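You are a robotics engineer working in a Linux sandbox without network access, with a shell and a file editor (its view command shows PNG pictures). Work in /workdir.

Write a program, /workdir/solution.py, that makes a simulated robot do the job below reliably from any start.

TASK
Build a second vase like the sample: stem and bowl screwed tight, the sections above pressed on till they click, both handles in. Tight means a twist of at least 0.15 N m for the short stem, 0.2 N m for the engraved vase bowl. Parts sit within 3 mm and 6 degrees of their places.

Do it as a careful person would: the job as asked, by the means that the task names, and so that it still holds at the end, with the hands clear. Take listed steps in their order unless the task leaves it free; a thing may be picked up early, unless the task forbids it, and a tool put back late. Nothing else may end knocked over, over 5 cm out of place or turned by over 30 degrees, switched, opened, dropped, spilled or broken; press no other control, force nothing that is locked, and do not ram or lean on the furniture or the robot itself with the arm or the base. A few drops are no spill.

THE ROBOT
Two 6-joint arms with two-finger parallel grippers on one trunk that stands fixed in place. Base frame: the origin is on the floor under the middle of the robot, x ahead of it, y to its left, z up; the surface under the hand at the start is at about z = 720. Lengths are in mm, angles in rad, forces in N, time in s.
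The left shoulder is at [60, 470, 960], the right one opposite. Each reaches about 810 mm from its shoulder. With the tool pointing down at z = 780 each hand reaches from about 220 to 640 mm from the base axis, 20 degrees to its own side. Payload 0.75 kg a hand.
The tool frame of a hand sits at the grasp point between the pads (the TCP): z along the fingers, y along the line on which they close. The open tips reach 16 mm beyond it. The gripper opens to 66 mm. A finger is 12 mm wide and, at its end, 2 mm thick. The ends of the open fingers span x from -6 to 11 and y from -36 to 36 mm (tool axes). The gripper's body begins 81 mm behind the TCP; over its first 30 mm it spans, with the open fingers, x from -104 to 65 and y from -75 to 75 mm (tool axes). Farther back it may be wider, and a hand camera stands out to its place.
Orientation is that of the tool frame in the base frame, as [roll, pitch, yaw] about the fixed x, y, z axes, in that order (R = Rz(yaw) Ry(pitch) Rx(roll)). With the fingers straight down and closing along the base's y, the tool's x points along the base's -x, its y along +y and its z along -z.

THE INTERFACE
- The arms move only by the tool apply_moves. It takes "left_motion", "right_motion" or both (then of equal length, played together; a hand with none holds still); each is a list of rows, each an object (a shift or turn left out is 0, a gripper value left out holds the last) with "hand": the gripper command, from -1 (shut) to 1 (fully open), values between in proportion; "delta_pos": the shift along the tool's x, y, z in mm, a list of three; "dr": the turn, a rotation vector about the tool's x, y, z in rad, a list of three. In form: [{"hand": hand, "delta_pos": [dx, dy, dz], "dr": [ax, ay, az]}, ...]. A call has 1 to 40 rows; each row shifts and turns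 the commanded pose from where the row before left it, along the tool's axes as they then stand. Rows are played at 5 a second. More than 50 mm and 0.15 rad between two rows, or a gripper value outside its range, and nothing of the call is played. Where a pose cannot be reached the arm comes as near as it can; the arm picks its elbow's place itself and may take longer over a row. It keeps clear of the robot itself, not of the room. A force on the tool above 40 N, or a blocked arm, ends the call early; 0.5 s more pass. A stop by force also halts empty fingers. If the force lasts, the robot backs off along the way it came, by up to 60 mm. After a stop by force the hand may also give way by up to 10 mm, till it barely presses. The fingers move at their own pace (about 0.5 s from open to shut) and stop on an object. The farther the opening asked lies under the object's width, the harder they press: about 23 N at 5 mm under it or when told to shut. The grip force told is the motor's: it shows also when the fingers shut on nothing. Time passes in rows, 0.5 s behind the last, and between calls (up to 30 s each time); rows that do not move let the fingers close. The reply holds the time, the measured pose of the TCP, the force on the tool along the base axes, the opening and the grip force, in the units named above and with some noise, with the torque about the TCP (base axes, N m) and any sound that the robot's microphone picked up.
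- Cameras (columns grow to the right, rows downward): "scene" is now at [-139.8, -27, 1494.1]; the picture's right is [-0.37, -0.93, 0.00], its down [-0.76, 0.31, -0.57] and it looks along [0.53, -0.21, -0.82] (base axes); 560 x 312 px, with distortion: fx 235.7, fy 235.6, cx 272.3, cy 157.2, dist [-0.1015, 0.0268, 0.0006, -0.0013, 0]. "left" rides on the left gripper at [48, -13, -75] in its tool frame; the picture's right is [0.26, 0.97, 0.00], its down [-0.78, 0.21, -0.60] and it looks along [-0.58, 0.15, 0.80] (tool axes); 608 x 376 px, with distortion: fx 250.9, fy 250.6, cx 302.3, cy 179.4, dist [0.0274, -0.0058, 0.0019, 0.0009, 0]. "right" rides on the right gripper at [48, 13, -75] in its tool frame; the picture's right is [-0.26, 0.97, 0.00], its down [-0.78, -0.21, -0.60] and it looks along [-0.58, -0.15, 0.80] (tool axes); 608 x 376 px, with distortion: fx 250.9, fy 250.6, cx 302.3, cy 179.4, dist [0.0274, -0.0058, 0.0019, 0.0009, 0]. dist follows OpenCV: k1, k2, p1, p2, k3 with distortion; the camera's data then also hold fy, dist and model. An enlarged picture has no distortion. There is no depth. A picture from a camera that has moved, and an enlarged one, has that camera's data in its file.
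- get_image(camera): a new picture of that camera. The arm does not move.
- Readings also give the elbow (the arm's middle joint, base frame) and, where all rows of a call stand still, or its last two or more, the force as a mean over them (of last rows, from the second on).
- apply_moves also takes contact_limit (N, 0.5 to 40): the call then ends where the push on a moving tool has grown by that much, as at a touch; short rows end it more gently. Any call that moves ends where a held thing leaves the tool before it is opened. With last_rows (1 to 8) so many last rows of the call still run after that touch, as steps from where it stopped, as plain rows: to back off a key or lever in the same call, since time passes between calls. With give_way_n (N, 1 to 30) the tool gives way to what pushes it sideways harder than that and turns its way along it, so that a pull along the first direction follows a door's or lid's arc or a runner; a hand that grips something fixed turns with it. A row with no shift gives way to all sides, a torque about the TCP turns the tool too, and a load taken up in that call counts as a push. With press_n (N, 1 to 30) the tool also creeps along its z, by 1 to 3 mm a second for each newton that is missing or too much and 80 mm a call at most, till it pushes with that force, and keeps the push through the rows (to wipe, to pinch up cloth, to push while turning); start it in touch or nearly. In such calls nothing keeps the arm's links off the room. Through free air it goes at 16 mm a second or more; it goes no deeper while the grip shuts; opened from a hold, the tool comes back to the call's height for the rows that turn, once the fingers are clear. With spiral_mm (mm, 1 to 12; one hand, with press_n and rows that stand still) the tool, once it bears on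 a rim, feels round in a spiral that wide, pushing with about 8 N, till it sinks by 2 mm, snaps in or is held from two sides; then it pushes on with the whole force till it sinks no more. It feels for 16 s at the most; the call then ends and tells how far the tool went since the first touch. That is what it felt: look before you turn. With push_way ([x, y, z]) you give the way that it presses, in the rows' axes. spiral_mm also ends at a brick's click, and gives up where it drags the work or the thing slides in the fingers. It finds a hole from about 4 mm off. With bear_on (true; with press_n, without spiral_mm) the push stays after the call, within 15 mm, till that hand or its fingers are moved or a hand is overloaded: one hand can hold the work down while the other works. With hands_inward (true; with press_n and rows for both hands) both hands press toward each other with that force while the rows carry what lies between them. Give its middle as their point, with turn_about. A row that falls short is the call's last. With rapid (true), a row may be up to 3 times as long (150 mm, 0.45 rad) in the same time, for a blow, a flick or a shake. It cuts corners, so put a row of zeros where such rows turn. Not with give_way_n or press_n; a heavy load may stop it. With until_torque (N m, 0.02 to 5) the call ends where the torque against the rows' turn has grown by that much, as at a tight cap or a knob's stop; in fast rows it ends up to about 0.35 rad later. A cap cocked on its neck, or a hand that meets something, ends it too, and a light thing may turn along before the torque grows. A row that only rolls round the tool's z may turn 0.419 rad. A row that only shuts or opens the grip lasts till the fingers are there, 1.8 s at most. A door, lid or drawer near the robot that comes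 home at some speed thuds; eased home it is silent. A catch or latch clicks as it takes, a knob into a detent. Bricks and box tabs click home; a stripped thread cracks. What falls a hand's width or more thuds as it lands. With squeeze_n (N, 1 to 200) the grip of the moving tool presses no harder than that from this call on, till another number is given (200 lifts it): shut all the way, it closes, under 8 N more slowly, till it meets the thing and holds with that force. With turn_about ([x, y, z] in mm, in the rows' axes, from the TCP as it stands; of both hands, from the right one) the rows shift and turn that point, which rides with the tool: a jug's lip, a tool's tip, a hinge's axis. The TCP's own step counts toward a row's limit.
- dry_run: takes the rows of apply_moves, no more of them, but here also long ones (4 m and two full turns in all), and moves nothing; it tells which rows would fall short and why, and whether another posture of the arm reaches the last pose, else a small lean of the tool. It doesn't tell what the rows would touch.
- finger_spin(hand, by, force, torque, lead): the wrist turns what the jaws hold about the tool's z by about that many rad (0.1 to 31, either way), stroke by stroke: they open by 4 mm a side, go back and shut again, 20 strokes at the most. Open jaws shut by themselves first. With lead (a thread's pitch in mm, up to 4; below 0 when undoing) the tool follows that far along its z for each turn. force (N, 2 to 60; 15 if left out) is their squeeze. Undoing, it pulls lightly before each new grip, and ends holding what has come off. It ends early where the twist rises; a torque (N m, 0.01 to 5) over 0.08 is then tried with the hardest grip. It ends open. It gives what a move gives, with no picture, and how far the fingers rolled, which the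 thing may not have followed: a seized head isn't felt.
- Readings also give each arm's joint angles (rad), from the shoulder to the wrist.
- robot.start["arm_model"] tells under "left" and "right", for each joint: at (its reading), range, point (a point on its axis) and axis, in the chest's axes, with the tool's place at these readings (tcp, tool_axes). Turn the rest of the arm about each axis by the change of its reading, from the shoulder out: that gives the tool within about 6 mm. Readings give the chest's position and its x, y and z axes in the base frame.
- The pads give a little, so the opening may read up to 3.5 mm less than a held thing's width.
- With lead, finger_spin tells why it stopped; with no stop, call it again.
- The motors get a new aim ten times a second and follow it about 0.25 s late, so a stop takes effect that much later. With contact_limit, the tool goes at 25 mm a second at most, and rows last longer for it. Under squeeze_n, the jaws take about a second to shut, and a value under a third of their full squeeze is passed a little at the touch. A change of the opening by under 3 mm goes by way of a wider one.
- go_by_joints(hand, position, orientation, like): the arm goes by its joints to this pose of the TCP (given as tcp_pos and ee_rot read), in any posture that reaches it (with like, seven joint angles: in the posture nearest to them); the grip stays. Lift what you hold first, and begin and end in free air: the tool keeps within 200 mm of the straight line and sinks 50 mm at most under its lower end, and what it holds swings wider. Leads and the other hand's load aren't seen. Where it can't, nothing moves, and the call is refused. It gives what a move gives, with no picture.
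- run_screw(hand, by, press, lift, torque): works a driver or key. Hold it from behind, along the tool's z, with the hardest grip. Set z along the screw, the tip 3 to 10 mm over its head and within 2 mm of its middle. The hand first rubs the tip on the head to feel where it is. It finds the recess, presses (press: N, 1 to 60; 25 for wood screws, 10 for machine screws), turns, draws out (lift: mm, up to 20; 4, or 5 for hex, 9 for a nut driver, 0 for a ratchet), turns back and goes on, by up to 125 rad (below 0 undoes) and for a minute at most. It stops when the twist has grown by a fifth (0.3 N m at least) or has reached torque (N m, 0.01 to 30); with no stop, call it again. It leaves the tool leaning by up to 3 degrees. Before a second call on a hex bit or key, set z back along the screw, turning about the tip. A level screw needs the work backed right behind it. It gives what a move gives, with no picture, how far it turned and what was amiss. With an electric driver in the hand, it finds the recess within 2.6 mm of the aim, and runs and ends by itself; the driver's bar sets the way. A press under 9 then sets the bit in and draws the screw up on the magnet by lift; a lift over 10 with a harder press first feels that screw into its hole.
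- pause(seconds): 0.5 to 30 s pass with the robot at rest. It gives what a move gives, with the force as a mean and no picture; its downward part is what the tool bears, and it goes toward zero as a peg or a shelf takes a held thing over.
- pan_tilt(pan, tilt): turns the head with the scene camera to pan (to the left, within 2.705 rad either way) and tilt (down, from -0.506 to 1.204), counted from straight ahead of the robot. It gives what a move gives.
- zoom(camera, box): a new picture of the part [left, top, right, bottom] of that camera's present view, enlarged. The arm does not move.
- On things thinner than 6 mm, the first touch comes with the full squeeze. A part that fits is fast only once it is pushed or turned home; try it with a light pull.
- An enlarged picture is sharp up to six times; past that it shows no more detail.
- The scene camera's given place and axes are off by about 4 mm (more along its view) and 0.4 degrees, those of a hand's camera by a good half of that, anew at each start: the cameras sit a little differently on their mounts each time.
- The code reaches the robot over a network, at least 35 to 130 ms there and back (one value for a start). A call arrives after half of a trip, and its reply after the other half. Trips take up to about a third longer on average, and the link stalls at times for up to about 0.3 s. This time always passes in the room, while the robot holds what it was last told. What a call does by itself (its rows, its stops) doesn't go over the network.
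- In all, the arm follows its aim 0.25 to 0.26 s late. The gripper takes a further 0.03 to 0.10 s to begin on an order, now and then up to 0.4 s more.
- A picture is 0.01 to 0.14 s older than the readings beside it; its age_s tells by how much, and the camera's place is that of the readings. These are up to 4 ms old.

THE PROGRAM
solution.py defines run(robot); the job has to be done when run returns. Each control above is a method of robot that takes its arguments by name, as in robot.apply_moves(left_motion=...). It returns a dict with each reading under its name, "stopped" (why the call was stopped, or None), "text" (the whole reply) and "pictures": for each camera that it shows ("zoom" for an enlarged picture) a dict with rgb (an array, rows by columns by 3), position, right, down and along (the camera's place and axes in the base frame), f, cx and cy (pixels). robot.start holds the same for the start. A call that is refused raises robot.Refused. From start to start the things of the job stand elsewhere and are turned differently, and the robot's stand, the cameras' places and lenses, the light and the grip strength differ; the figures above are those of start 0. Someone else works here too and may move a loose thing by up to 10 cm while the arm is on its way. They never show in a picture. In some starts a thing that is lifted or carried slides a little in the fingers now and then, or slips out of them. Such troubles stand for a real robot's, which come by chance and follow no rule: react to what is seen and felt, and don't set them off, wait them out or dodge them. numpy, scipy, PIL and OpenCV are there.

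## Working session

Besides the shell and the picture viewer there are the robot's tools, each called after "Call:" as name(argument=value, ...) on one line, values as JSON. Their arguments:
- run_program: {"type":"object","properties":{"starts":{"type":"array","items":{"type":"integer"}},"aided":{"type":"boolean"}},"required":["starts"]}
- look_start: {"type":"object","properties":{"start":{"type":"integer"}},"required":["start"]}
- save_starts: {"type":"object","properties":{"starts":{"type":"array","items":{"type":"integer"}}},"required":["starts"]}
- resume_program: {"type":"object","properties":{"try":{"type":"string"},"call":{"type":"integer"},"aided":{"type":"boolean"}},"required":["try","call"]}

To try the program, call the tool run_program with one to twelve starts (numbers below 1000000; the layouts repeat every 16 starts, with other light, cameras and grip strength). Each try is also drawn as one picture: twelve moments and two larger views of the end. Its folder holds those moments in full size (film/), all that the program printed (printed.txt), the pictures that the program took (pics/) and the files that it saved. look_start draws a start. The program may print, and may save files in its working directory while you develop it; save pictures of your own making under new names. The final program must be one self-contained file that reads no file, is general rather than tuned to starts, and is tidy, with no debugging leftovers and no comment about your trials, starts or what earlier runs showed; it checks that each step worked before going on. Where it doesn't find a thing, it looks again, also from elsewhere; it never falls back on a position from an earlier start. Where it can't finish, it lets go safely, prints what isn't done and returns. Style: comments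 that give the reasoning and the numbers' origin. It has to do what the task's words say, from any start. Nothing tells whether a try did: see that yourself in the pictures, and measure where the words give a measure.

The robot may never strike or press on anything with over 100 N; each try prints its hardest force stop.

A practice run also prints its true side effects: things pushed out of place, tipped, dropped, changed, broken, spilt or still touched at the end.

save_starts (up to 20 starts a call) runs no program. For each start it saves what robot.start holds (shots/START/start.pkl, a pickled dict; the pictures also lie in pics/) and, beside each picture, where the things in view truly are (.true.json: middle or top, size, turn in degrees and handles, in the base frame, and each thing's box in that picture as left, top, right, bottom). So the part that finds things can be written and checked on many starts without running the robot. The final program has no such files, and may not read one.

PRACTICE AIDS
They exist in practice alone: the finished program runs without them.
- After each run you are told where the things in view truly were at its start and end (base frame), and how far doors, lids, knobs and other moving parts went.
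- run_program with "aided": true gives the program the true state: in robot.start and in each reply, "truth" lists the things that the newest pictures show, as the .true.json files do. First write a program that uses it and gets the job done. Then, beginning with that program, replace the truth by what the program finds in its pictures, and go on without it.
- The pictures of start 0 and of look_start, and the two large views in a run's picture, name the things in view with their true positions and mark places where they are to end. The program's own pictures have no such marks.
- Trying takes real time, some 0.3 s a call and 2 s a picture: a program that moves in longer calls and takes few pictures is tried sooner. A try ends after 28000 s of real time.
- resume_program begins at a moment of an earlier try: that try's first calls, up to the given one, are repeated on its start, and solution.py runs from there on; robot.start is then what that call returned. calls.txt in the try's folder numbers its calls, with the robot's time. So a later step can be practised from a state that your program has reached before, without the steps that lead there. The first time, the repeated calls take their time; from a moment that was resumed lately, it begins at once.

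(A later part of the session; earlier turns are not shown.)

```bash
cd /workdir; cat src/d_vision.py
```

```text
# ---------------------------------------------------------------- pictures

def likeness(rgb, colour, grey):
    """How much white-balanced colours look like a material, from 0 to 1. `grey` is the table's brightness."""
    r, g, b = rgb[..., 0], rgb[..., 1], rgb[..., 2]
    light = (r + g + b) / 3
    yellow, red = (g - b) / (light + 12), (r - g) / (light + 12)
    if colour == 'brass':
        return np.clip((yellow - 0.06) / 0.14, 0, 1) * np.clip((0.42 - red) / 0.2, 0, 1)
    if colour == 'copper':
        return np.clip((red - 0.15) / 0.2, 0, 1)
    if colour == 'wood':
        return np.clip((red - 0.06) / 0.1, 0, 1) * np.clip((0.6 - red) / 0.15, 0, 1)
    level = (light / grey - 1.05) / 0.2 if colour == 'white' else (0.62 - light / grey) / 0.3
    return np.clip(level, 0, 1) * np.clip((0.25 - np.maximum(yellow, red)) / 0.12, 0, 1)


class View:
    """A picture and its camera. The pose has x to the right, y down and z along the view."""

    def __init__(self, picture, pose=None, table=(128, 128, 128)):
        axes = np.transpose([picture['right'], picture['down'], picture['along']])
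        self.pose = frame(picture['position'], Rotation.from_matrix(axes).as_matrix()) if pose is None else pose
        self.focal = vec(picture['f'], picture.get('fy', picture['f']))
        self.middle = vec(picture['cx'], picture['cy'])
        self.dist = picture.get('dist')
        self.grey = float(np.mean(table))       # the grey table, as this camera shows it, sets the white balance
        self.rgb = np.float32(picture['rgb']) * np.float32(self.grey / np.array(table))
        self.size = vec(*self.rgb.shape[1::-1])
        self.fingers = []                       # of the camera's own hand, as bodies in the camera's frame
        self.cache = {}

    @property
    def screens(self):
        """The parts of the robot that hide things in this picture."""
        return [Body(PLATE, np.eye(4))] + [Body(body.shape, self.pose @ body.pose) for body in self.fingers]

    @property
    def eye(self):
        return self.pose[:3, 3]

    def depth(self, P):
        return (np.asarray(P) - self.eye) @ self.pose[:3, 2]

    def project(self, P):
        local = (np.asarray(P) - self.eye) @ self.pose[:3, :3]
        xy = local[..., :2] / np.maximum(local[..., 2:], 1.0)
        if self.dist is not None:
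            k1, k2, p1, p2, k3 = self.dist
            x, y = xy[..., 0], xy[..., 1]
            r2 = np.minimum(x * x + y * y, 2.5)
            gain = 1 + r2 * (k1 + r2 * (k2 + r2 * k3))
            xy = np.stack([x * gain + 2 * p1 * x * y + p2 * (r2 + 2 * x * x),
                           y * gain + p1 * (r2 + 2 * y * y) + 2 * p2 * x * y], -1)
        return xy * self.focal + self.middle

    def ground(self, uv, z):
        """The point at height z that a pixel shows."""
        xy = (uv - self.middle) / self.focal
        if self.dist is not None:
            xy = cv2.undistortPoints(xy.reshape(1, 1, 2), np.eye(3), np.array(self.dist, float)).ravel()
        ray = self.pose[:3, :3] @ vec(*xy, 1)
        return self.eye + ray * (z - self.eye[2]) / min(ray[2], -0.05)

    def shows(self, P, border=0.0):
        uv = self.project(P)
        return (self.depth(P) > 15) & (uv > border).all(-1) & (uv < self.size - 1 - border).all(-1)

    def scale(self, P):
        """Pixels per millimetre at P."""
        return self.focal[0] / max(float(self.depth(P)), 20.0)

    def blurred(self, sigma):
        sigma = round(1.25 ** round(math.log(sigma, 1.25)), 2)
        if sigma not in self.cache:
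            self.cache[sigma] = cv2.GaussianBlur(self.rgb, (0, 0), sigma)
        return self.cache[sigma]

    def like(self, colour, shrink=1):
        if (colour, shrink) not in self.cache:
            small = cv2.resize(self.rgb, None, fx=1 / shrink, fy=1 / shrink, interpolation=cv2.INTER_AREA)
            self.cache[colour, shrink] = cv2.GaussianBlur(likeness(small, colour, self.grey), (0, 0), 0.8)
        return self.cache[colour, shrink]


def sample(image, uv):
    uv = np.float32(uv)
    return cv2.remap(image, uv[..., 0], uv[..., 1], cv2.INTER_LINEAR, borderMode=cv2.BORDER_REPLICATE)


def spread(shift, turn):
    """The covariance of independent shifts (mm) and turns (rad)."""
    return np.diag(np.maximum(np.r_[np.broadcast_to(shift, 3), np.broadcast_to(turn, 3)], 1e-5) ** 2.0)


class Mover:
    """Six unknowns of a fit: a shift of `centre` and a turn about it, with their spreads beforehand."""

    def __init__(self, centre, shift, turn):
        self.centre, self.cov = np.array(centre, float), spread(shift, turn)
        self.weight, self.x, self.motion = np.linalg.inv(self.cov), np.zeros(6), np.eye(4)

    def advance(self, step):
        self.x = np.r_[self.x[:3] + step[:3], rotvec(rot(step[3:]) @ rot(self.x[3:]))]
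        self.motion = twist(self.x, self.centre)


def moved(pose, mover):
    return pose if mover is None else mover.motion @ pose


def hidden(P, eye, bodies):
    """Which of the points P some body hides from the eye."""
    result = np.zeros(len(P), bool)
    if len(P) == 0 or len(bodies) == 0:
        return result
    poses = np.array([moved(body.pose, body.mover) for body in bodies])
    centres = np.einsum('nij,nj->ni', poses[:, :3, :3], [body.shape.middle for body in bodies]) + poses[:, :3, 3] - eye
    rays = unit(P - eye)
    reach = np.array([body.shape.bound for body in bodies])
    crossed = (np.sum(centres ** 2, axis=1) - (rays @ centres.T) ** 2 < reach ** 2).any(0)
    for k in np.flatnonzero(crossed):
        back = inverse(poses[k])
        start, end = apply(back, P), apply(back, eye)
        ray, length = unit(end - start), np.linalg.norm(end - start, axis=1)
        for solid in bodies[k].shape.solids:
            along = np.sum((solid.centre - start) * ray, axis=1)
            half = solid.bound ** 2 - np.sum((solid.centre - start) ** 2, axis=1) + along ** 2
            near, far = np.maximum(along - np.sqrt(np.abs(half)), 0.3), np.minimum(along + np.sqrt(np.abs(half)), length)
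            i = np.flatnonzero((half > 0) & (far > near) & ~result)
            if len(i):
                t = near[i, None] + (far - near)[i, None] * np.linspace(0, 1, 40) ** 1.3
                result[i] = solid.inside(start[i, None] + ray[i, None] * t[..., None]).any(1)
    return result


class Outline:
    """The visible contour points of a body in a view, with their normals in the picture."""

    def __init__(self, view, body, scene, pixels=6.0, screened=True):
        pose, scene = moved(body.pose, body.mover), scene + view.screens * screened
        self.scale = view.scale(pose[:3, 3])
        self.spacing = max(pixels / self.scale, 1.0)
        eye = apply(inverse(pose), view.eye)
        P, along, out, rim = merged([s.contour(eye, self.spacing) for s in body.shape.solids])
        P, along, out = apply(pose, P), along @ pose[:3, :3].T, out @ pose[:3, :3].T
        keep = view.shows(P, 3) & (np.linalg.norm(np.cross(along, unit(view.eye - P)), axis=1) > 0.2)
        keep[keep] = ~hidden(P[keep] + 0.45 * out[keep], view.eye, scene)
        self.P, along, out, self.rim = P[keep], along[keep], out[keep], rim[keep]
        self.uv = view.project(self.P)
        self.tangent = unit(view.project(self.P + 0.1 * along) - self.uv)
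        normal = self.tangent[:, ::-1] * [1, -1]
        flip = np.sum(normal * (view.project(self.P + 0.1 * out) - self.uv), axis=1) < 0
        self.normal = np.where(flip[:, None], -normal, normal)
        # Where the outline runs across something of the same colour, the colour tells nothing.
        free = np.flatnonzero(self.rim)
        beyond = self.P[free] + out[free] + 150 * unit(self.P[free] + out[free] - view.eye)
        self.rim[free] = ~hidden(beyond, view.eye, [b for b in scene if b.shape.colour == body.shape.colour])
        self.colour = body.shape.colour

    def edges(self, view, reach):
        """For each point the offsets (pixels along the normal) and weights of the best edges within reach."""
        step = max(reach / 14, 0.5)
        wide = max(step, 0.8)
        lag = int(round(wide / step))
        offsets = np.arange(-17 - lag, 18 + lag) * step
        line = self.uv[:, None] + self.normal[:, None] * offsets[:, None]
        rgb = np.mean([sample(view.blurred(0.7 * wide), line + self.tangent[:, None] * t) for t in (-2, 0, 2)], axis=0)
        change = rgb[:, 2 * lag:] - rgb[:, :-2 * lag]
        light = change.mean(-1)
        strength = np.sqrt(light ** 2 + 2 * np.sum((change - light[..., None]) ** 2, -1))
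        offsets, rgb = offsets[lag:-lag], rgb[:, lag:-lag]
        a, b, c = strength[:, 2:-4], strength[:, 3:-3], strength[:, 4:-2]
        place = offsets[3:-3] + step * np.clip(0.5 * (a - c) / np.minimum(a - 2 * b + c, -1e-6), -0.5, 0.5)
        contrast = (b / (rgb[:, 3:-3].mean(-1) + 25)) ** 2
        weight = np.where((b >= a) & (b > c), contrast / (contrast + 0.08 ** 2), 0)
        like = likeness(rgb, self.colour, view.grey)
        inner, outer = like[:, :-6], like[:, 6:]
        weight *= np.where(self.rim[:, None], 0.15 + 0.25 * inner + 0.6 * np.clip(inner - outer, 0, 1), 0.4)
        best = np.argsort(-weight, axis=1)[:, :5]
        return np.take_along_axis(place, best, 1), np.take_along_axis(weight, best, 1)

    def slopes(self, view, mover):
        """How far each point moves along its normal, in pixels, per unknown of the mover."""
        gradient = np.stack([np.sum((view.project(self.P + d) - self.uv) * self.normal, 1) for d in 0.1 * np.eye(3)], 1) / 0.1
        return np.c_[gradient, np.cross(self.P - mover.centre - mover.x[:3], gradient)]


def fit(views, bodies, reaches):
    """Moves the movers of bodies and cameras till the bodies' contours lie on the pictures' edges.

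    views: (view, mover or None). reaches: how far (mm) edges are sought in each round.
    Returns for each body its number of contour points, and how many of them found an edge.
    """
    movers = list(dict.fromkeys(m for m in [b.mover for b in bodies] + [m for _, m in views] if m is not None))
    slot = {m: slice(6 * i, 6 * i + 6) for i, m in enumerate(movers)}
    prior = block_diag(*[m.weight for m in movers])
    poses, counts = [view.pose for view, _ in views], np.zeros((len(bodies), 2))
    for reach in reaches:
        terms = []
        for view, camera in views:
            for k, body in enumerate(bodies):
                outline = Outline(view, body, bodies) if body.drawn else None
                if outline is None or len(outline.P) == 0:
                    continue
                pixels = max(reach * outline.scale, 2.5)
                J = np.zeros((len(outline.P), len(prior)))
                for mover, sign in ((body.mover, 1), (camera, -1)):
                    if mover is not None:
                        J[:, slot[mover]] += sign * outline.slopes(view, mover)
                ones = np.ones(len(J))
                # The shapes are good to about 0.12 mm; points closer than 3 mm err together.
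                terms.append((J, *outline.edges(view, pixels), ones * pixels,
                              ones * math.hypot(0.35, 0.12 * outline.scale), ones * min(outline.spacing / 3, 1), ones * k))
        if not terms:
            return 0 * counts
        J, place, weight, pixels, noise, share, owner = merged(terms)
        before, step = np.concatenate([m.x for m in movers]), np.zeros(len(prior))
        for narrowing in (0.6, 0.45, 0.35, 0.25, 0.2, 0.15, 0.15):
            sigma = np.maximum(pixels * narrowing, 1.3 * noise)
            pull = weight * np.exp(-0.5 * ((place - (J @ step)[:, None]) / sigma[:, None]) ** 2)
            total = pull.sum(1)
            trust = share * total / (total + 0.1) / np.maximum(0.5 * sigma, noise) ** 2
            aim = (pull * place).sum(1) / np.maximum(total, 1e-9)
            normal = J.T @ (J * trust[:, None]) + prior
            step = np.linalg.solve(normal, J.T @ (trust * aim) - prior @ before)
        cov = np.linalg.inv(normal)
        for m in movers:
            m.advance(step[slot[m]])
            m.cov = cov[slot[m], slot[m]]
        for (view, camera), pose in zip(views, poses):
            view.pose = moved(pose, camera)
        found = (weight * (np.abs(place - (J @ step)[:, None]) < 2 * noise[:, None] + 0.3)).max(1) > 0.12
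        counts = np.c_[np.bincount(owner.astype(int), minlength=len(bodies)), np.bincount(owner.astype(int), found, len(bodies))]
    return counts


def share(counts):
    """The part of some bodies' contour points that found an edge; 0 if hardly any are in view."""
    points, found = np.reshape(counts, (-1, 2)).sum(0)
    return found / max(points, 25)


def best_shift(view, bodies, scene, reach):
    """The shift in the picture, up to `reach` pixels, that best puts the bodies' colours inside their outlines.

    Returns the shift and a score, which is near 1 where the colour ends all along the outline.
    """
    shrink = int(reach / 20) + 1
    steps = np.arange(-int(reach / shrink), int(reach / shrink) + 1)
    shifts = np.stack(np.meshgrid(steps, steps), -1).reshape(-1, 2)
    score, count = np.zeros(len(shifts)), 0
    for body in bodies:
        outline = Outline(view, body, scene, 3 * shrink)
        uv, normal = (outline.uv[outline.rim] + 0.5) / shrink - 0.5, outline.normal[outline.rim]
        if len(uv):
            inner, outer = (sample(view.like(outline.colour, shrink), shifts[:, None] + uv + side * normal) for side in (-1.6, 1.6))
            score += np.sum(np.maximum(inner - outer, -0.2) + 0.15 * inner, axis=1)
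            count += len(uv)
    score = score / max(count, 12) - 0.05 * np.sum(shifts ** 2, axis=1) * (shrink / max(reach, 1)) ** 2
    return shifts[score.argmax()] * shrink, score.max()


def drift(view, bodies, scene, P, reach):
    """How far (mm, up to `reach`, across the view) some bodies near P show from where they are thought to be."""
    shift, score = best_shift(view, bodies, scene, reach * view.scale(P))
    return view.pose[:3, :2] @ shift / view.scale(P) * (score > 0.2)


# ---------------------------------------------------------------- finding things on the table

def slide_onto(view, thing, others, reach):
    """Slides a thing over the table, by up to `reach` mm, to where the view shows its colours. Returns the score."""
    bodies, P = thing.bodies(), thing.middle
    shift, score = best_shift(view, bodies, bodies + others, reach * view.scale(P))
    thing.pose = shifted(thing.pose, view.ground(view.project(P) + shift, P[2]) - P)
    return score


def exposure(view, thing, others):
    """The length of a thing's contour that a view shows, and what part that is of the length with nothing in the way."""
    bodies = thing.bodies()
    P = np.concatenate([Outline(view, body, bodies, max(4 * view.scale(thing.middle), 1), False).P for body in bodies])
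    count = np.sum(~hidden(P, view.eye, others + view.screens))
    return 4 * count, count / max(len(P), 1)


def best_view(views, thing, others):
    return max(views, key=lambda view: view.scale(thing.middle) * exposure(view, thing, others)[0] ** 3)


def pin_down(view, thing, others):
    """Fits a thing that stands on the table to a view. Returns how well it matches there, from 0 to about 1."""
    mover = Mover(thing.middle, (4, 4, 1), (0.004, 0.004, 0.15))
    counts = fit([(view, None)], thing.bodies(mover) + others, (4, 2.5, 1.5, 1))
    thing.pose = mover.motion @ thing.pose
    bodies = thing.bodies()
    return share(counts) * best_shift(view, bodies, bodies + others, 0)[1] * min(exposure(view, thing, others)[1] / 0.7, 1)


def enough(thing):
    """Right parts match by 0.5 to 0.9 and wrong ones by less; in a stack fewer edges show."""
    return 0.48 if len(thing.pieces) == 1 else 0.3


def spots(view, colour):
    """The pixels round which a view shows most of a colour."""
    mass = cv2.GaussianBlur(view.like(colour, 2), (0, 0), 3)
    peaks = (mass == cv2.dilate(mass, np.ones((13, 13)))) & (mass > 0.25)
    return cv2.connectedComponentsWithStats(np.uint8(peaks))[3][1:] * 2 + 0.5


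def turns(fold, radius):
    """Turns about the vertical that move a point at that radius by 16 mm at most: a fit finds the rest."""
    count = int(2 * math.pi / fold * radius / 16) + 1 if fold else 1
    return [rot(UP * 2 * math.pi / max(fold, 1) * k / count) for k in range(count)]


def candidates(views, pieces, others, allowed):
    """Places where the views may show a thing, as (match, thing), each fitted in the view that shows it best."""
    trunk, handles = ([piece for piece in pieces if (piece[0] is HANDLE) == which] for which in (False, True))
    # One piece's colour leads the search: copper if there is any, since little else has it.
    shape, place = next((piece for piece in trunk if piece[0].colour == 'copper'), trunk[0])
    seen = [(view, view.ground(uv, TABLE + place[2, 3] + shape.height / 2), norm(uv / view.size - 0.5))
            for view in views for uv in spots(view, shape.colour)]
    rough, tried, chosen = [], [], []
    for view, P, _ in sorted(seen, key=lambda spot: spot[2]):
        if allowed(P) and all(norm(P - Q) > 0.5 * shape.radius for Q in tried) \
                and not hidden(P[None] + UP * shape.height / 2, view.eye, others + view.screens)[0]:
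            tried.append(P)
            for R in turns(shape.fold, shape.radius):
                thing = Thing(trunk, frame([*P[:2], TABLE], R))
                rough.append((slide_onto(view, thing, others, shape.radius + 8), thing))
    for score, thing in sorted(rough, key=lambda pair: -pair[0]):
        if score > 0.25 and len(chosen) < 4 and all(norm(thing.place - other.place) > 8 for other in chosen):
            chosen.append(Thing(pieces, thing.pose))
    for thing in chosen:
        view = best_view(views, thing, others)
        if handles:     # they settle the turn that the rest leaves open
            options = [Thing(handles, thing.pose @ frame(R=R)) for R in (turns(1, 4) if shape.fold else turns(2, 70))]
            thing.pose = max(options, key=lambda o: best_shift(view, o.bodies(), others, 6 * view.scale(o.middle))[1]).pose
        yield pin_down(view, thing, others), thing


def overlap(a, b):
    """Whether two things would stand in each other."""
    first, second = (np.array(thing.posts()) for thing in (a, b))
    apart = np.linalg.norm(first[:, None, :2] - second[:, :2], axis=-1)
    return (apart < 0.7 * (first[:, None, 2] + second[:, 2])).any()


def search(views, wanted, known, allowed):
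    """Finds the wanted things (name: pieces) in the views, beside the known ones. The best matches are given out first."""
    found = {}
    # The big things come first, so that their brass is not taken for loose parts.
    for names in [[name] for name in wanted if len(wanted[name]) > 1] + [[name for name in wanted if len(wanted[name]) == 1]]:
        others = [body for thing in [*known, *found.values()] for body in thing.bodies(drawn=False)]
        matches = [(*match, name) for name in names for match in candidates(views, wanted[name], others, allowed)]
        for match, thing, name in sorted(matches, key=lambda entry: -entry[0]):
            if match > enough(thing) and name not in found \
                    and not any(overlap(thing, other) for other in [*known, *found.values()]):
                found[name] = thing
    return found
```

```bash
cd /workdir; cat src/e_arm.py
```

```text
# ---------------------------------------------------------------- arms

JOINTS = [0, 1, 3, 4, 5, 6]     # the third of the seven readings is no joint
OPEN = 66.0
# A joint comes to rest at its command + SAG - PLAY after rising and at + SAG + PLAY after
# falling (rad; friction and gravity, measured with steps in free air). Every move refines both.
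SAG = 0.001 * vec(0, 18, 9, -0.5, 0.5, 0)
PLAY = 0.001 * vec(5.5, 12.5, 7.5, 2.5, 2.5, 5.5)
SCATTER = 0.001 * vec(1.3, 1.5, 2.2, 2.5, 3.5, 3.0)     # of that rest, from move to move
STIFFNESS = 1000 * vec(43, 265, 227, 10, 37, 10.4)     # N mm per rad that a joint is held off its command
# Balls (centre in the tool frame, radius) that cover the hand: rail, housing, camera, wrist.
HAND_BALLS = np.array([(0, y, -106, 33) for y in (-52, -18, 18, 52)] + [
    (-78, 0, -108, 35), (-42, 0, -122, 25), (51, 0, -79, 25), (0, 0, -152, 35), (0, 0, -200, 42)], float)
# The same for one finger, with y counted outward from its pad.
FINGER_BALLS = np.array([(3.5, 1, 11, 7), (2, 4, -1, 10), (-6, 9, -14, 10), (8, 9, -14, 10), (-9, 13, -30, 13), (9, 13, -30, 13),
                         (-9, 17, -54, 18), (17, 17, -52, 18)], float)
PAD, TIP = 3.5, 16.0            # the middle of the pads (tool x) and their tips (tool z)
SWEEP = vec(550, 550, 450, 200, 200, 110)       # how far each joint moves the hand, in mm per rad


class Trouble(Exception):
    """A step that went wrong."""


class Chain:
    """The kinematics of one arm, from the robot's own model."""

    def __init__(self, start, hand):
        model = start['arm_model'][hand]
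        chest = frame(start['chest position'], Rotation.from_matrix(np.transpose(start['chest axes'])).as_matrix())
        self.at, self.range = np.array(model['at'])[JOINTS], np.array(model['range'])[JOINTS]
        self.points = apply(chest, np.array(model['point'])[JOINTS])
        self.axes = unit(np.array(model['axis'])[JOINTS] @ chest[:3, :3].T)
        self.tool = chest @ frame(model['tcp'], Rotation.from_matrix(np.transpose(model['tool_axes'])).as_matrix())
        self.shoulder = self.points[1]
        self.upper, self.fore = norm(self.points[2] - self.points[1]), norm(self.points[4] - self.points[2])
        self.wrist = norm(self.tool[:3, 3] - self.points[4])

    def links(self, q):
        """The tool's pose and each joint's point and axis, for one posture or a stack of them."""
        q = np.asarray(q)
        turns = Rotation.from_rotvec(((q - self.at)[..., None] * self.axes).reshape(-1, 3)).as_matrix().reshape(*q.shape, 3, 3)
        R, t = np.broadcast_to(np.eye(3), q.shape[:-1] + (3, 3)), np.zeros(q.shape[:-1] + (3,))
        points, axes = np.empty(q.shape + (3,)), np.empty(q.shape + (3,))
        for i in range(6):
            points[..., i, :], axes[..., i, :] = R @ self.points[i] + t, R @ self.axes[i]
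            R = R @ turns[..., i, :, :]
            t = points[..., i, :] - R @ self.points[i]
        T = np.zeros(q.shape[:-1] + (4, 4))
        T[..., :3, :3], T[..., :3, 3], T[..., 3, 3] = R, t, 1
        return T @ self.tool, points, axes

    def pose(self, q):
        return self.links(q)[0]

    def jacobian(self, q, point=None):
        T, points, axes = self.links(q)
        arms = (T[..., None, :3, 3] if point is None else point) - points
        return T, np.swapaxes(np.concatenate([np.cross(axes, arms), axes], -1), -1, -2)

    def solve(self, poses, guesses):
        """The postures for a stack of poses, by Newton's method; NaN where it fails."""
        q, scale = np.array(guesses, float), vec(1, 1, 1, 200, 200, 200)
        busy = np.flatnonzero(np.isfinite(q).all(1))
        for _ in range(16):
            if len(busy) == 0:
                break
            now, J = self.jacobian(q[busy])
            error, J = difference(poses[busy], now) * scale, J * scale[:, None]
            step = np.linalg.solve(J.swapaxes(1, 2) @ J + 1e-3 * np.eye(6), J.swapaxes(1, 2) @ error[..., None])[..., 0]
            q[busy] += step * 0.5 / np.maximum(np.abs(step).max(1, keepdims=True), 0.5)
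            busy = busy[np.abs(error).max(1) > 0.1]
        q[busy] = np.nan
        return q

    def guess(self, poses):
        """Elbow-up postures near a stack of poses; NaN beyond the arm's length."""
        wrist = poses[:, :3, 3] - self.wrist * poses[:, :3, 2] - self.shoulder
        stretch = np.linalg.norm(wrist, axis=1) / (self.upper + self.fore)
        half = np.arccos(np.minimum(stretch, 1))
        slope = np.arctan2(np.hypot(wrist[:, 0], wrist[:, 1]), wrist[:, 2])
        crank = 0.197       # the elbow sits 60 mm ahead of the 300 mm upper arm
        pitch = np.arctan2(np.sum(poses[:, :2, 2] * unit(wrist[:, :2]), 1), poses[:, 2, 2]) % (2 * math.pi)
        q = np.c_[heading(wrist) * self.axes[0][2], slope - half - crank, 2 * half + crank, 0 * half, pitch - slope - half, 0 * half]
        across = np.einsum('nij,ni->nj', self.pose(q)[:, :3, :3], poses[:, :3, 0])
        q[:, 5] = heading(across) * np.sign(self.axes[5] @ self.tool[:3, 2])
        return np.where(stretch[:, None] < 0.997, q, np.nan)


def distance(balls, posts):
    """From each ball (centre, radius) to the nearest of the posts (x, y, radius, top); below 0 inside."""
    posts = np.reshape(posts, (-1, 4))
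    side = np.hypot(balls[..., 0:1] - posts[:, 0], balls[..., 1:2] - posts[:, 1]) - posts[:, 2]
    above = balls[..., 2:3] - posts[:, 3]
    return np.where((side > 0) & (above > 0), np.hypot(side, above), np.maximum(side, above)).min(-1) - balls[..., 3]


class Arm:
    """One arm: its calibration, and moves that allow for its soft, sticky joints."""

    def __init__(self, cell, hand):
        self.cell, self.hand = cell, hand
        start = cell.robot.start
        self.chain = Chain(start, hand)
        self.offsets, self.base = np.zeros(6), np.zeros(3)      # true = read + offsets, then shifted by base
        self.sightings = []
        self.friction = np.c_[SAG, PLAY]
        self.doubt = np.array([np.diag([sag, 0.2 * play]) ** 2 for sag, play in zip(0.001 + 0.25 * np.abs(SAG), PLAY)])
        self.held, self.hold, self.width = None, None, 0.0      # the Thing in the fingers, its pose in the tool frame, the gap
        self.way = None                                         # in which the big joints last went while settling
        self.take(start)
        self.aim, self.command = self.q.copy(), self.chain.pose(self.q)
        self.mount = self.first_mount = inverse(self.command) @ View(start['pictures'][hand]).pose

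    def take(self, reply):
        def value(name):
            return reply[f'{self.hand}_{name}']
        read = frame(value('tcp_pos'), Rotation.from_euler('xyz', value('ee_rot')).as_matrix())
        # Joints are read in steps of 0.1 degree, the TCP to 0.1 mm: together they tell more than either.
        q = np.array(value('joint angles'))[JOINTS]
        T, J = self.chain.jacobian(q)
        weight = vec(0.15, 0.15, 0.15, 0.002, 0.002, 0.002) ** -2.0
        self.q = q + np.linalg.solve(J.T @ (J * weight[:, None]) + np.eye(6) / 0.0006 ** 2, J.T @ (weight * difference(read, T)))
        self.gap, self.force, self.torque = value('finger_gap'), np.array(value('wrist_force')), np.array(value('ft_torque'))
        if self.held is not None:
            self.held.pose = self.tool @ self.hold

    # -- where the tool truly is

    def tool_at(self, q):
        return frame(self.base) @ self.chain.pose(np.asarray(q) + self.offsets)

    @property
    def tool(self):
        return self.tool_at(self.q)

    def postures(self, poses, near=None, loosely=False):
        """The joint readings that put the tool truly at the poses; NaN if out of reach or near a singular posture.

        Plans keep a reserve, which the corrections on the spot (loosely) may use up.
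        """
        stack = frame(-self.base) @ np.reshape(poses, (-1, 4, 4))
        q = self.chain.solve(stack, self.chain.guess(stack) if near is None else [near + self.offsets] * len(stack)) - self.offsets
        reserve = 0.04 if loosely else 0.14
        low = np.maximum(self.chain.range[:, 0], [-3.1, -3.1, 0.22 + reserve, -1.6, 0.16, -3.1]) + reserve
        high = np.minimum(self.chain.range[:, 1], [3.1, 3.1, 2.7, 1.6, 3.1, 3.1]) - reserve
        return np.where(((q > low) & (q < high)).all(1, keepdims=True), q, np.nan).reshape(*np.shape(poses)[:-2], 6)

    def reach(self, poses, near=None):
        """The postures for poses that the arm is about to take."""
        q = self.postures(poses, near, loosely=True)
        if np.isnan(q).any():
            raise Trouble(f'the {self.hand} arm cannot reach its place')
        return q

    def learn(self):
        """Fits joint offsets, base and mount to the sightings: (posture, the hand camera's true pose, its covariance)."""
        prior = np.diag(vec(0.02, 0.02, 0.03, 0.06, 0.06, 0.08, 6, 6, 4, 0.5, 0.5, 0.4, 0.003, 0.003, 0.003) ** -2.0)
        x = np.r_[self.offsets, self.base, difference(self.mount, self.first_mount)]
        for _ in range(4):
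            normal, right = prior.copy(), -prior @ x
            for q, seen, cov in self.sightings:
                tool = self.chain.pose(q + x[:6])
                expected = tool @ twist(x[9:], self.first_mount[:3, 3]) @ self.first_mount
                J = np.c_[self.chain.jacobian(q + x[:6], expected[:3, 3])[1], np.eye(6)[:, :3], np.kron(np.eye(2), tool[:3, :3])]
                error = difference(seen, shifted(expected, x[6:9]))
                weight = np.linalg.inv(2 * cov + spread(0.7, 0.002))
                weight /= max(1.0, error @ weight @ error / 20) if len(self.sightings) > 2 else 1.0
                normal += J.T @ weight @ J
                right += J.T @ weight @ error
            x = x + np.linalg.solve(normal, right)
        self.offsets, self.base = x[:6], x[6:9]
        self.mount = twist(x[9:], self.first_mount[:3, 3]) @ self.first_mount

    # -- keeping clear

    def balls(self, q, gap=None):
        """Balls (..., n, centre and radius) that cover the fingers, the hand, what it holds and the forearm."""
        gap = self.gap if gap is None else gap
        balls = [(FINGER_BALLS + [0, gap / 2, 0, 0]) * [1, side, 1, 1] for side in (1, -1)] + [HAND_BALLS]
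        if self.held is not None:
            balls += [np.c_[apply(self.hold @ place, shape.balls[:, :3]), shape.balls[:, 3]] for shape, place in self.held.pieces]
        balls = np.vstack(balls)
        T, points, _ = self.chain.links(np.asarray(q) + self.offsets)
        part = vec(0.2, 0.36, 0.55, 0.78, 1.0)[:, None]
        centres = np.concatenate([balls[:, :3] @ np.swapaxes(T[..., :3, :3], -1, -2) + T[..., None, :3, 3],
                                  points[..., 4:5, :] * (1 - part) + points[..., 2:3, :] * part], -2) + self.base
        radii = np.broadcast_to(np.r_[balls[:, 3], 52, 50, 35, 35, 50][:, None], centres.shape[:-1] + (1,))
        return np.concatenate([centres, radii], -1)

    def room(self, q, posts, gap=None, low=False):
        """The least distance to the posts and to the cell's floor; if `low`, only the hand's body keeps off the table."""
        balls = self.balls(q, gap)
        bottoms, first = balls[..., 2] - balls[..., 3], 2 * len(FINGER_BALLS)
        height = bottoms[..., first:first + len(HAND_BALLS)] - TABLE - 6 if low else bottoms - self.cell.floor
        return np.minimum(distance(balls, posts).min(-1), height.min(-1))

    def apart(self, q, others):
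        """The least distance to the other arm in its postures, less 15 mm for the doubt in both."""
        own, far = self.balls(q)[..., None, :], self.other.balls(others, OPEN).reshape(-1, 4)
        return (np.linalg.norm(own[..., :3] - far[:, :3], axis=-1) - own[..., 3] - far[:, 3]).min((-1, -2)) - 15

    def clearance(self, q, posts):
        return np.minimum(self.room(q, posts), self.apart(q, self.other.q))

    @property
    def other(self):
        return self.cell.arms['left' if self.hand == 'right' else 'right']

    def between(self, a, b, step=12.0):
        """Postures from a (left out) to b, straight in the joints and about `step` mm apart."""
        sweep = np.abs(b - a) @ SWEEP
        count = int(0.7 * sweep / step) + 1
        return a + (b - a) * (np.arange(1, count + 1) / count)[:, None]

    def route(self, goal, posts):
        """Postures that lead to the goal, well clear of everything; None if there is no way."""
        ends = self.clearance(np.array([self.q, goal]), posts)

        def free(a, b, margin):
            path = self.between(a, b, 20.0)
            # Near its two ends a route may be as close to things as those ends are.
            away = [np.abs(path - end) @ SWEEP for end in (self.q, goal)]
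            need = np.minimum(margin, np.minimum(ends[0] - 2 + 0.12 * away[0], ends[1] - 2 + 0.12 * away[1]))
            return (self.clearance(path, posts) > need).all()

        random = np.random.default_rng(0)
        for margin in (35.0, 22.0):
            if free(self.q, goal, margin):
                return [goal]
            vias = []
            for _ in range(260):
                # Vias lie round the direct way, mostly raised or drawn in toward the shoulder.
                via = self.q + (goal - self.q) * np.clip(random.uniform(-0.3, 1.3) + random.normal(0, 0.3, 6), 0, 1)
                via += random.uniform(0, 1) * (vec(0, -0.5, 0.3, 0, 0.1, 0) + random.normal(0, 1, 6) * vec(0.2, 0.3, 0.4, 0, 0.3, 0.3))
                if (via > self.chain.range[:, 0] + 0.1).all() and (via < self.chain.range[:, 1] - 0.1).all() \
                        and via[4] > 0.3 and 0.4 < via[2] < 2.6 and self.tool_at(via)[2, 2] < -0.6:
                    vias.append(via)
            vias.sort(key=lambda v: norm(v - self.q) + norm(v - goal))
            first, last = [], []
            for via in vias:
                if self.clearance(via, posts) < margin:
                    continue
                leaves, arrives = free(self.q, via, margin), free(via, goal, margin)
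                if leaves and arrives:
                    return [via, goal]
                if leaves or arrives:
                    (first if leaves else last).append(via)
            for a, b in sorted(((a, b) for a in first[:14] for b in last[:14]), key=lambda pair: norm(pair[0] - pair[1])):
                if free(a, b, margin):
                    return [a, b, goal]
        return None

    # -- moving

    def play(self, poses, opening=None, **options):
        """Plays commanded poses as rows. The robot rounds rows to 0.1 mm and 0.01 degree, so they are rounded here."""
        rows = []
        for k, T in enumerate(poses):
            D = inverse(self.command) @ T
            shift, turn = D[:3, 3].round(1), np.radians(np.degrees(rotvec(D[:3, :3])).round(2))
            self.command = self.command @ frame(shift, rot(turn))
            rows.append({'delta_pos': shift.tolist(), 'dr': turn.tolist()})
            if (len(poses) - 1 - k) % 4 == 0:
                aim = self.chain.solve(self.command[None], [self.aim])[0]
                self.aim = np.where(np.isnan(aim), self.aim, aim)
        if opening is not None:
            rows[0]['hand'] = float(np.clip(2 * opening / OPEN - 1, -1, 1))
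        for i in range(0, len(rows), 40):
            reply = self.cell.call('apply_moves', **{self.hand + '_motion': rows[i:i + 40]}, **options)
            lost = self.held is not None and self.gap < 0.6 * self.width
            if lost:
                self.held = None
            if reply['stopped'] or 'short by' in reply['text']:
                self.resync()
                raise Trouble(f"the {self.hand} arm stopped: {reply['stopped'] or 'out of reach'}")
            if lost:
                raise Trouble(f'the {self.hand} hand lost its load')

    def shift(self, by, step=2.0):
        """Shifts the tool without turning the command: such rows scatter by 0.3 mm, rows that turn by 1 mm."""
        joints = np.linalg.solve(self.chain.jacobian(self.q + self.offsets)[1], np.r_[by, 0, 0, 0])
        by, count = self.chain.jacobian(self.q)[1][:3] @ joints, int(norm(by) / step) + 1
        self.play([shifted(self.command, by * k / count) for k in range(1, count + 1)])

    def send(self, aims, **options):
        """Plays commanded postures, split where a row would be too long."""
        poses, self.way = [self.command], None
        for before, aim in zip([self.aim] + list(aims), aims):
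            D = inverse(poses[-1]) @ self.chain.pose(aim)
            count = int(max(norm(D[:3, 3]) / 42, norm(rotvec(D[:3, :3])) / 0.135)) + 1
            poses += list(self.chain.pose(before + (aim - before) * (np.arange(1, count + 1) / count)[:, None]))
        self.play(poses[1:], **options)

    def follow(self, path, **options):
        """Takes the joints along a path of readings; each command leads its joint by the friction."""
        path = np.vstack([self.q, path])
        sag, play = self.friction.T
        slack, aims, run = np.clip(self.q - self.aim, sag - play, sag + play), [], np.zeros(6)
        for before, q in zip(path, path[1:]):
            way = np.sign(q - before) * (np.abs(q - before) > 1e-4)
            run = np.where(way * run < 0, 0, run) + way * np.abs(q - before)
            wanted = np.where(way != 0, sag - way * play, slack)
            if np.abs(wanted - slack).max() > 0.008:    # take up the play first, so that all joints start together
                aims.append(before - wanted)
            slack = wanted
            aims.append(q - slack)
        self.send(aims + aims[-1:], **options)
        self.note_friction(run, norm((path[-1] - path[0])[1:3]))

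    def note_friction(self, run, distance):
        """A Kalman step for sag and play of each joint that has just run one way."""
        self.doubt[:, 0, 0] += (0.6 * SAG * distance) ** 2 + 0.0004 ** 2
        for joint in np.flatnonzero(np.abs(run) > 0.005):
            row, doubt = vec(1, -np.sign(run[joint])), self.doubt[joint]
            gain = doubt @ row / (row @ doubt @ row + SCATTER[joint] ** 2)
            surprise = self.q[joint] - self.aim[joint] - row @ self.friction[joint]
            self.friction[joint] += gain * np.clip(surprise, -0.012, 0.012)
            self.doubt[joint] -= np.outer(gain, row @ doubt)

    def resync(self):
        """Sets the command anew where the arm stands: no reading tells it after a call that ended early."""
        T = self.chain.pose(self.q - self.friction[:, 0])
        position, angles = T[:3, 3].round(1), Rotation.from_matrix(T[:3, :3]).as_euler('xyz').round(3)
        self.command = frame(position, Rotation.from_euler('xyz', angles).as_matrix())
        self.aim, self.way = self.q - self.friction[:, 0], None
        with contextlib.suppress(self.cell.robot.Refused):
            self.cell.call('go_by_joints', hand=self.hand, position=position.tolist(), orientation=angles.tolist(),
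                           like=np.insert(self.q, 2, 0).tolist())

    def travel(self, goal, posts, **options):
        """Goes round the posts to a posture. False if there is no way."""
        route = self.route(goal, posts)
        if route is None:
            return False
        path = [self.q]
        for via in route:
            leg = self.between(path[-1], via, 22.0 if self.held is not None else 34.0)
            ease = np.linspace(0, 1, len(leg) + 3)[1:]
            path += list(path[-1] + (via - path[-1]) * (0.5 * ease + 0.5 * np.sin(ease * math.pi / 2) ** 2)[:, None])
        self.follow(path[1:], **options)
        return True

    def glide(self, T, step=8.0, **options):
        """Goes straight to the pose T, by about `step` mm a row."""
        start = self.tool
        way = difference(T, start)
        count = int(max(norm(way[:3]), 150 * norm(way[3:])) / step) + 1
        self.follow(self.reach([twist(way * k / count, start[:3, 3]) @ start for k in range(1, count + 1)], self.q), **options)

    def rise(self, by, step=8.0):
        self.glide(shifted(self.tool, UP * by), step)

    def settle(self, T, point=(0, 0, 0), within=0.6):
        """Brings a point of the tool (tool frame) over its place at the pose T, ready to go on straight down.

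        The joints come in from the side on which they will go on, so that no play is left to take up.
        """
        q = self.reach(T, self.q)
        J = self.chain.jacobian(q + self.offsets)[1]
        joints = np.linalg.inv(J)[:3, :3]       # of the three big joints, per mm of shift
        way = np.sign(joints @ -UP) * [0, 1, 1] + [1, 0, 0]
        if self.way is not None and self.creep(apply(T, point), point, within, joints):
            return
        for size in (1.0, 1.5, 2.1, 2.1):       # a longer run-up leaves more room to steer
            lead = way * vec(0.005, 0.007 * size, 0.014 * size)
            lead = np.r_[lead, np.linalg.solve(J[3:, 3:], -J[3:, :3] @ lead)]
            self.follow([q - (1 + 0.7 / size) * lead, q - lead])
            self.way = way.copy()
            if self.creep(apply(T, point), point, within, joints):
                return

    def creep(self, goal, point, within, joints):
        """Takes the point to the goal in small steps, give or take 2 mm of height. False if the arm has to back up.

        Each step slips by about 0.5 mm more or less than told. Shoulder and elbow only go on the way they came,
        which costs height; the first joint may turn back through its play.
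        """
        for _ in range(10):
            error = goal - apply(self.tool, point)
            if error[2] > 1.2:
                return False
            if norm(error[:2]) < within and error[2] > -2.5:
                return True
            part = 0.8 if norm(error) < 4 else 0.55
            aside = part * error * [1, 1, 0]
            sink = max(*(-(joints @ aside) / (joints @ -UP))[1:], -part * error[2] - 1.2 * (part == 0.8))
            if sink + error[2] > 1.2 or norm(aside) > 6:
                return False
            turn = (joints @ aside)[0]
            if turn * self.way[0] < -0.0005:
                self.way[0] *= -1
                aside += np.linalg.solve(joints, vec(self.way[0] * 1.7 * self.friction[0, 1], 0, 0))
            self.shift(aside - UP * sink, 4.0)
        return False

    def lower(self, by, stride, steer=0.0):
        """Shifts straight down from a settled pose, `stride` mm to a call, and checks that nothing is in the way.

        steer: the slope with which it may make up for a sideways drift.
        """
        start, force, told = self.tool[:3, 3], self.force[2], 0.0
        for _ in range(int(by / stride) + 3):
            gone = start - self.tool[:3, 3]
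            step, aside = min(stride, 0.9 * (by - gone[2])), 0.8 * gone * [1, 1, 0]
            if step < 0.55:
                return
            told += step
            self.shift(unit(aside) * min(norm(aside), steer * step) - UP * step, stride / 4)
            sunk = start[2] - self.tool[2, 3]       # it lags by up to 4 mm in free air; each mm more takes about 2 N
            if told - sunk > 9 or told - sunk > 3.5 and self.force[2] > force + 5 and by - sunk > 2:
                raise Trouble(f'something is in the way of the {self.hand} hand')

    def touch_down(self):
        """Shifts down till the hand lags 3 mm behind, which takes about 6 N: its load stands."""
        start = self.tool[2, 3]
        for k in range(1, 8):
            self.shift(-UP * 2.5)
            if 2.5 * k - (start - self.tool[2, 3]) > 3:
                return
        raise Trouble(f'the {self.hand} hand does not meet the table')

    def close_on(self, thing, width):
        """Shuts the fingers on a thing and checks that they stopped at its width."""
        self.play([self.command] * 4, 0)
        if not 0.6 * width < self.gap < width + 4.5:
            raise Trouble(f'the fingers stopped at {self.gap:.0f} mm instead of {width:.0f}')
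        self.held, self.width = thing, self.gap
        self.carry(thing.pose)

    def carry(self, pose):
        """Notes the pose at which the load is now."""
        self.held.pose, self.hold = pose, inverse(self.tool) @ pose

    def let_go(self, opening):
        self.held = None
        self.play([self.command] * 4, min(opening, OPEN))

    def press(self, force, rows=2):
        """Presses down with what the hand holds, by commanding the soft joints beyond where they stand.

        Friction swallows about 5 N of the force.
        """
        J = self.chain.jacobian(self.q + self.offsets, self.held.place - self.base)[1]
        aim = self.q - self.friction[:, 0] - J[2] * force / STIFFNESS
        self.send([self.aim + (aim - self.aim) * min(k / rows, 1) for k in range(1, rows + 2)])

    def roll(self, angle):
        count = int(abs(angle) / 0.4) + 1
        self.play([self.command @ frame(R=rot([0, 0, angle * k / count])) for k in range(1, count + 1)])

    def orbit(self, angle, sink=0.0):
        """Turns the hand about the line between the middles of its pads, while it sinks by so many mm."""
        count = int(abs(angle) / 0.14) + 1
        self.play([shifted(self.command @ twist(vec(0, 0, 0, 0, 0, angle * k / count), vec(PAD, 0, 0)), -UP * sink * k / count)
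                   for k in range(1, count + 1)])
```

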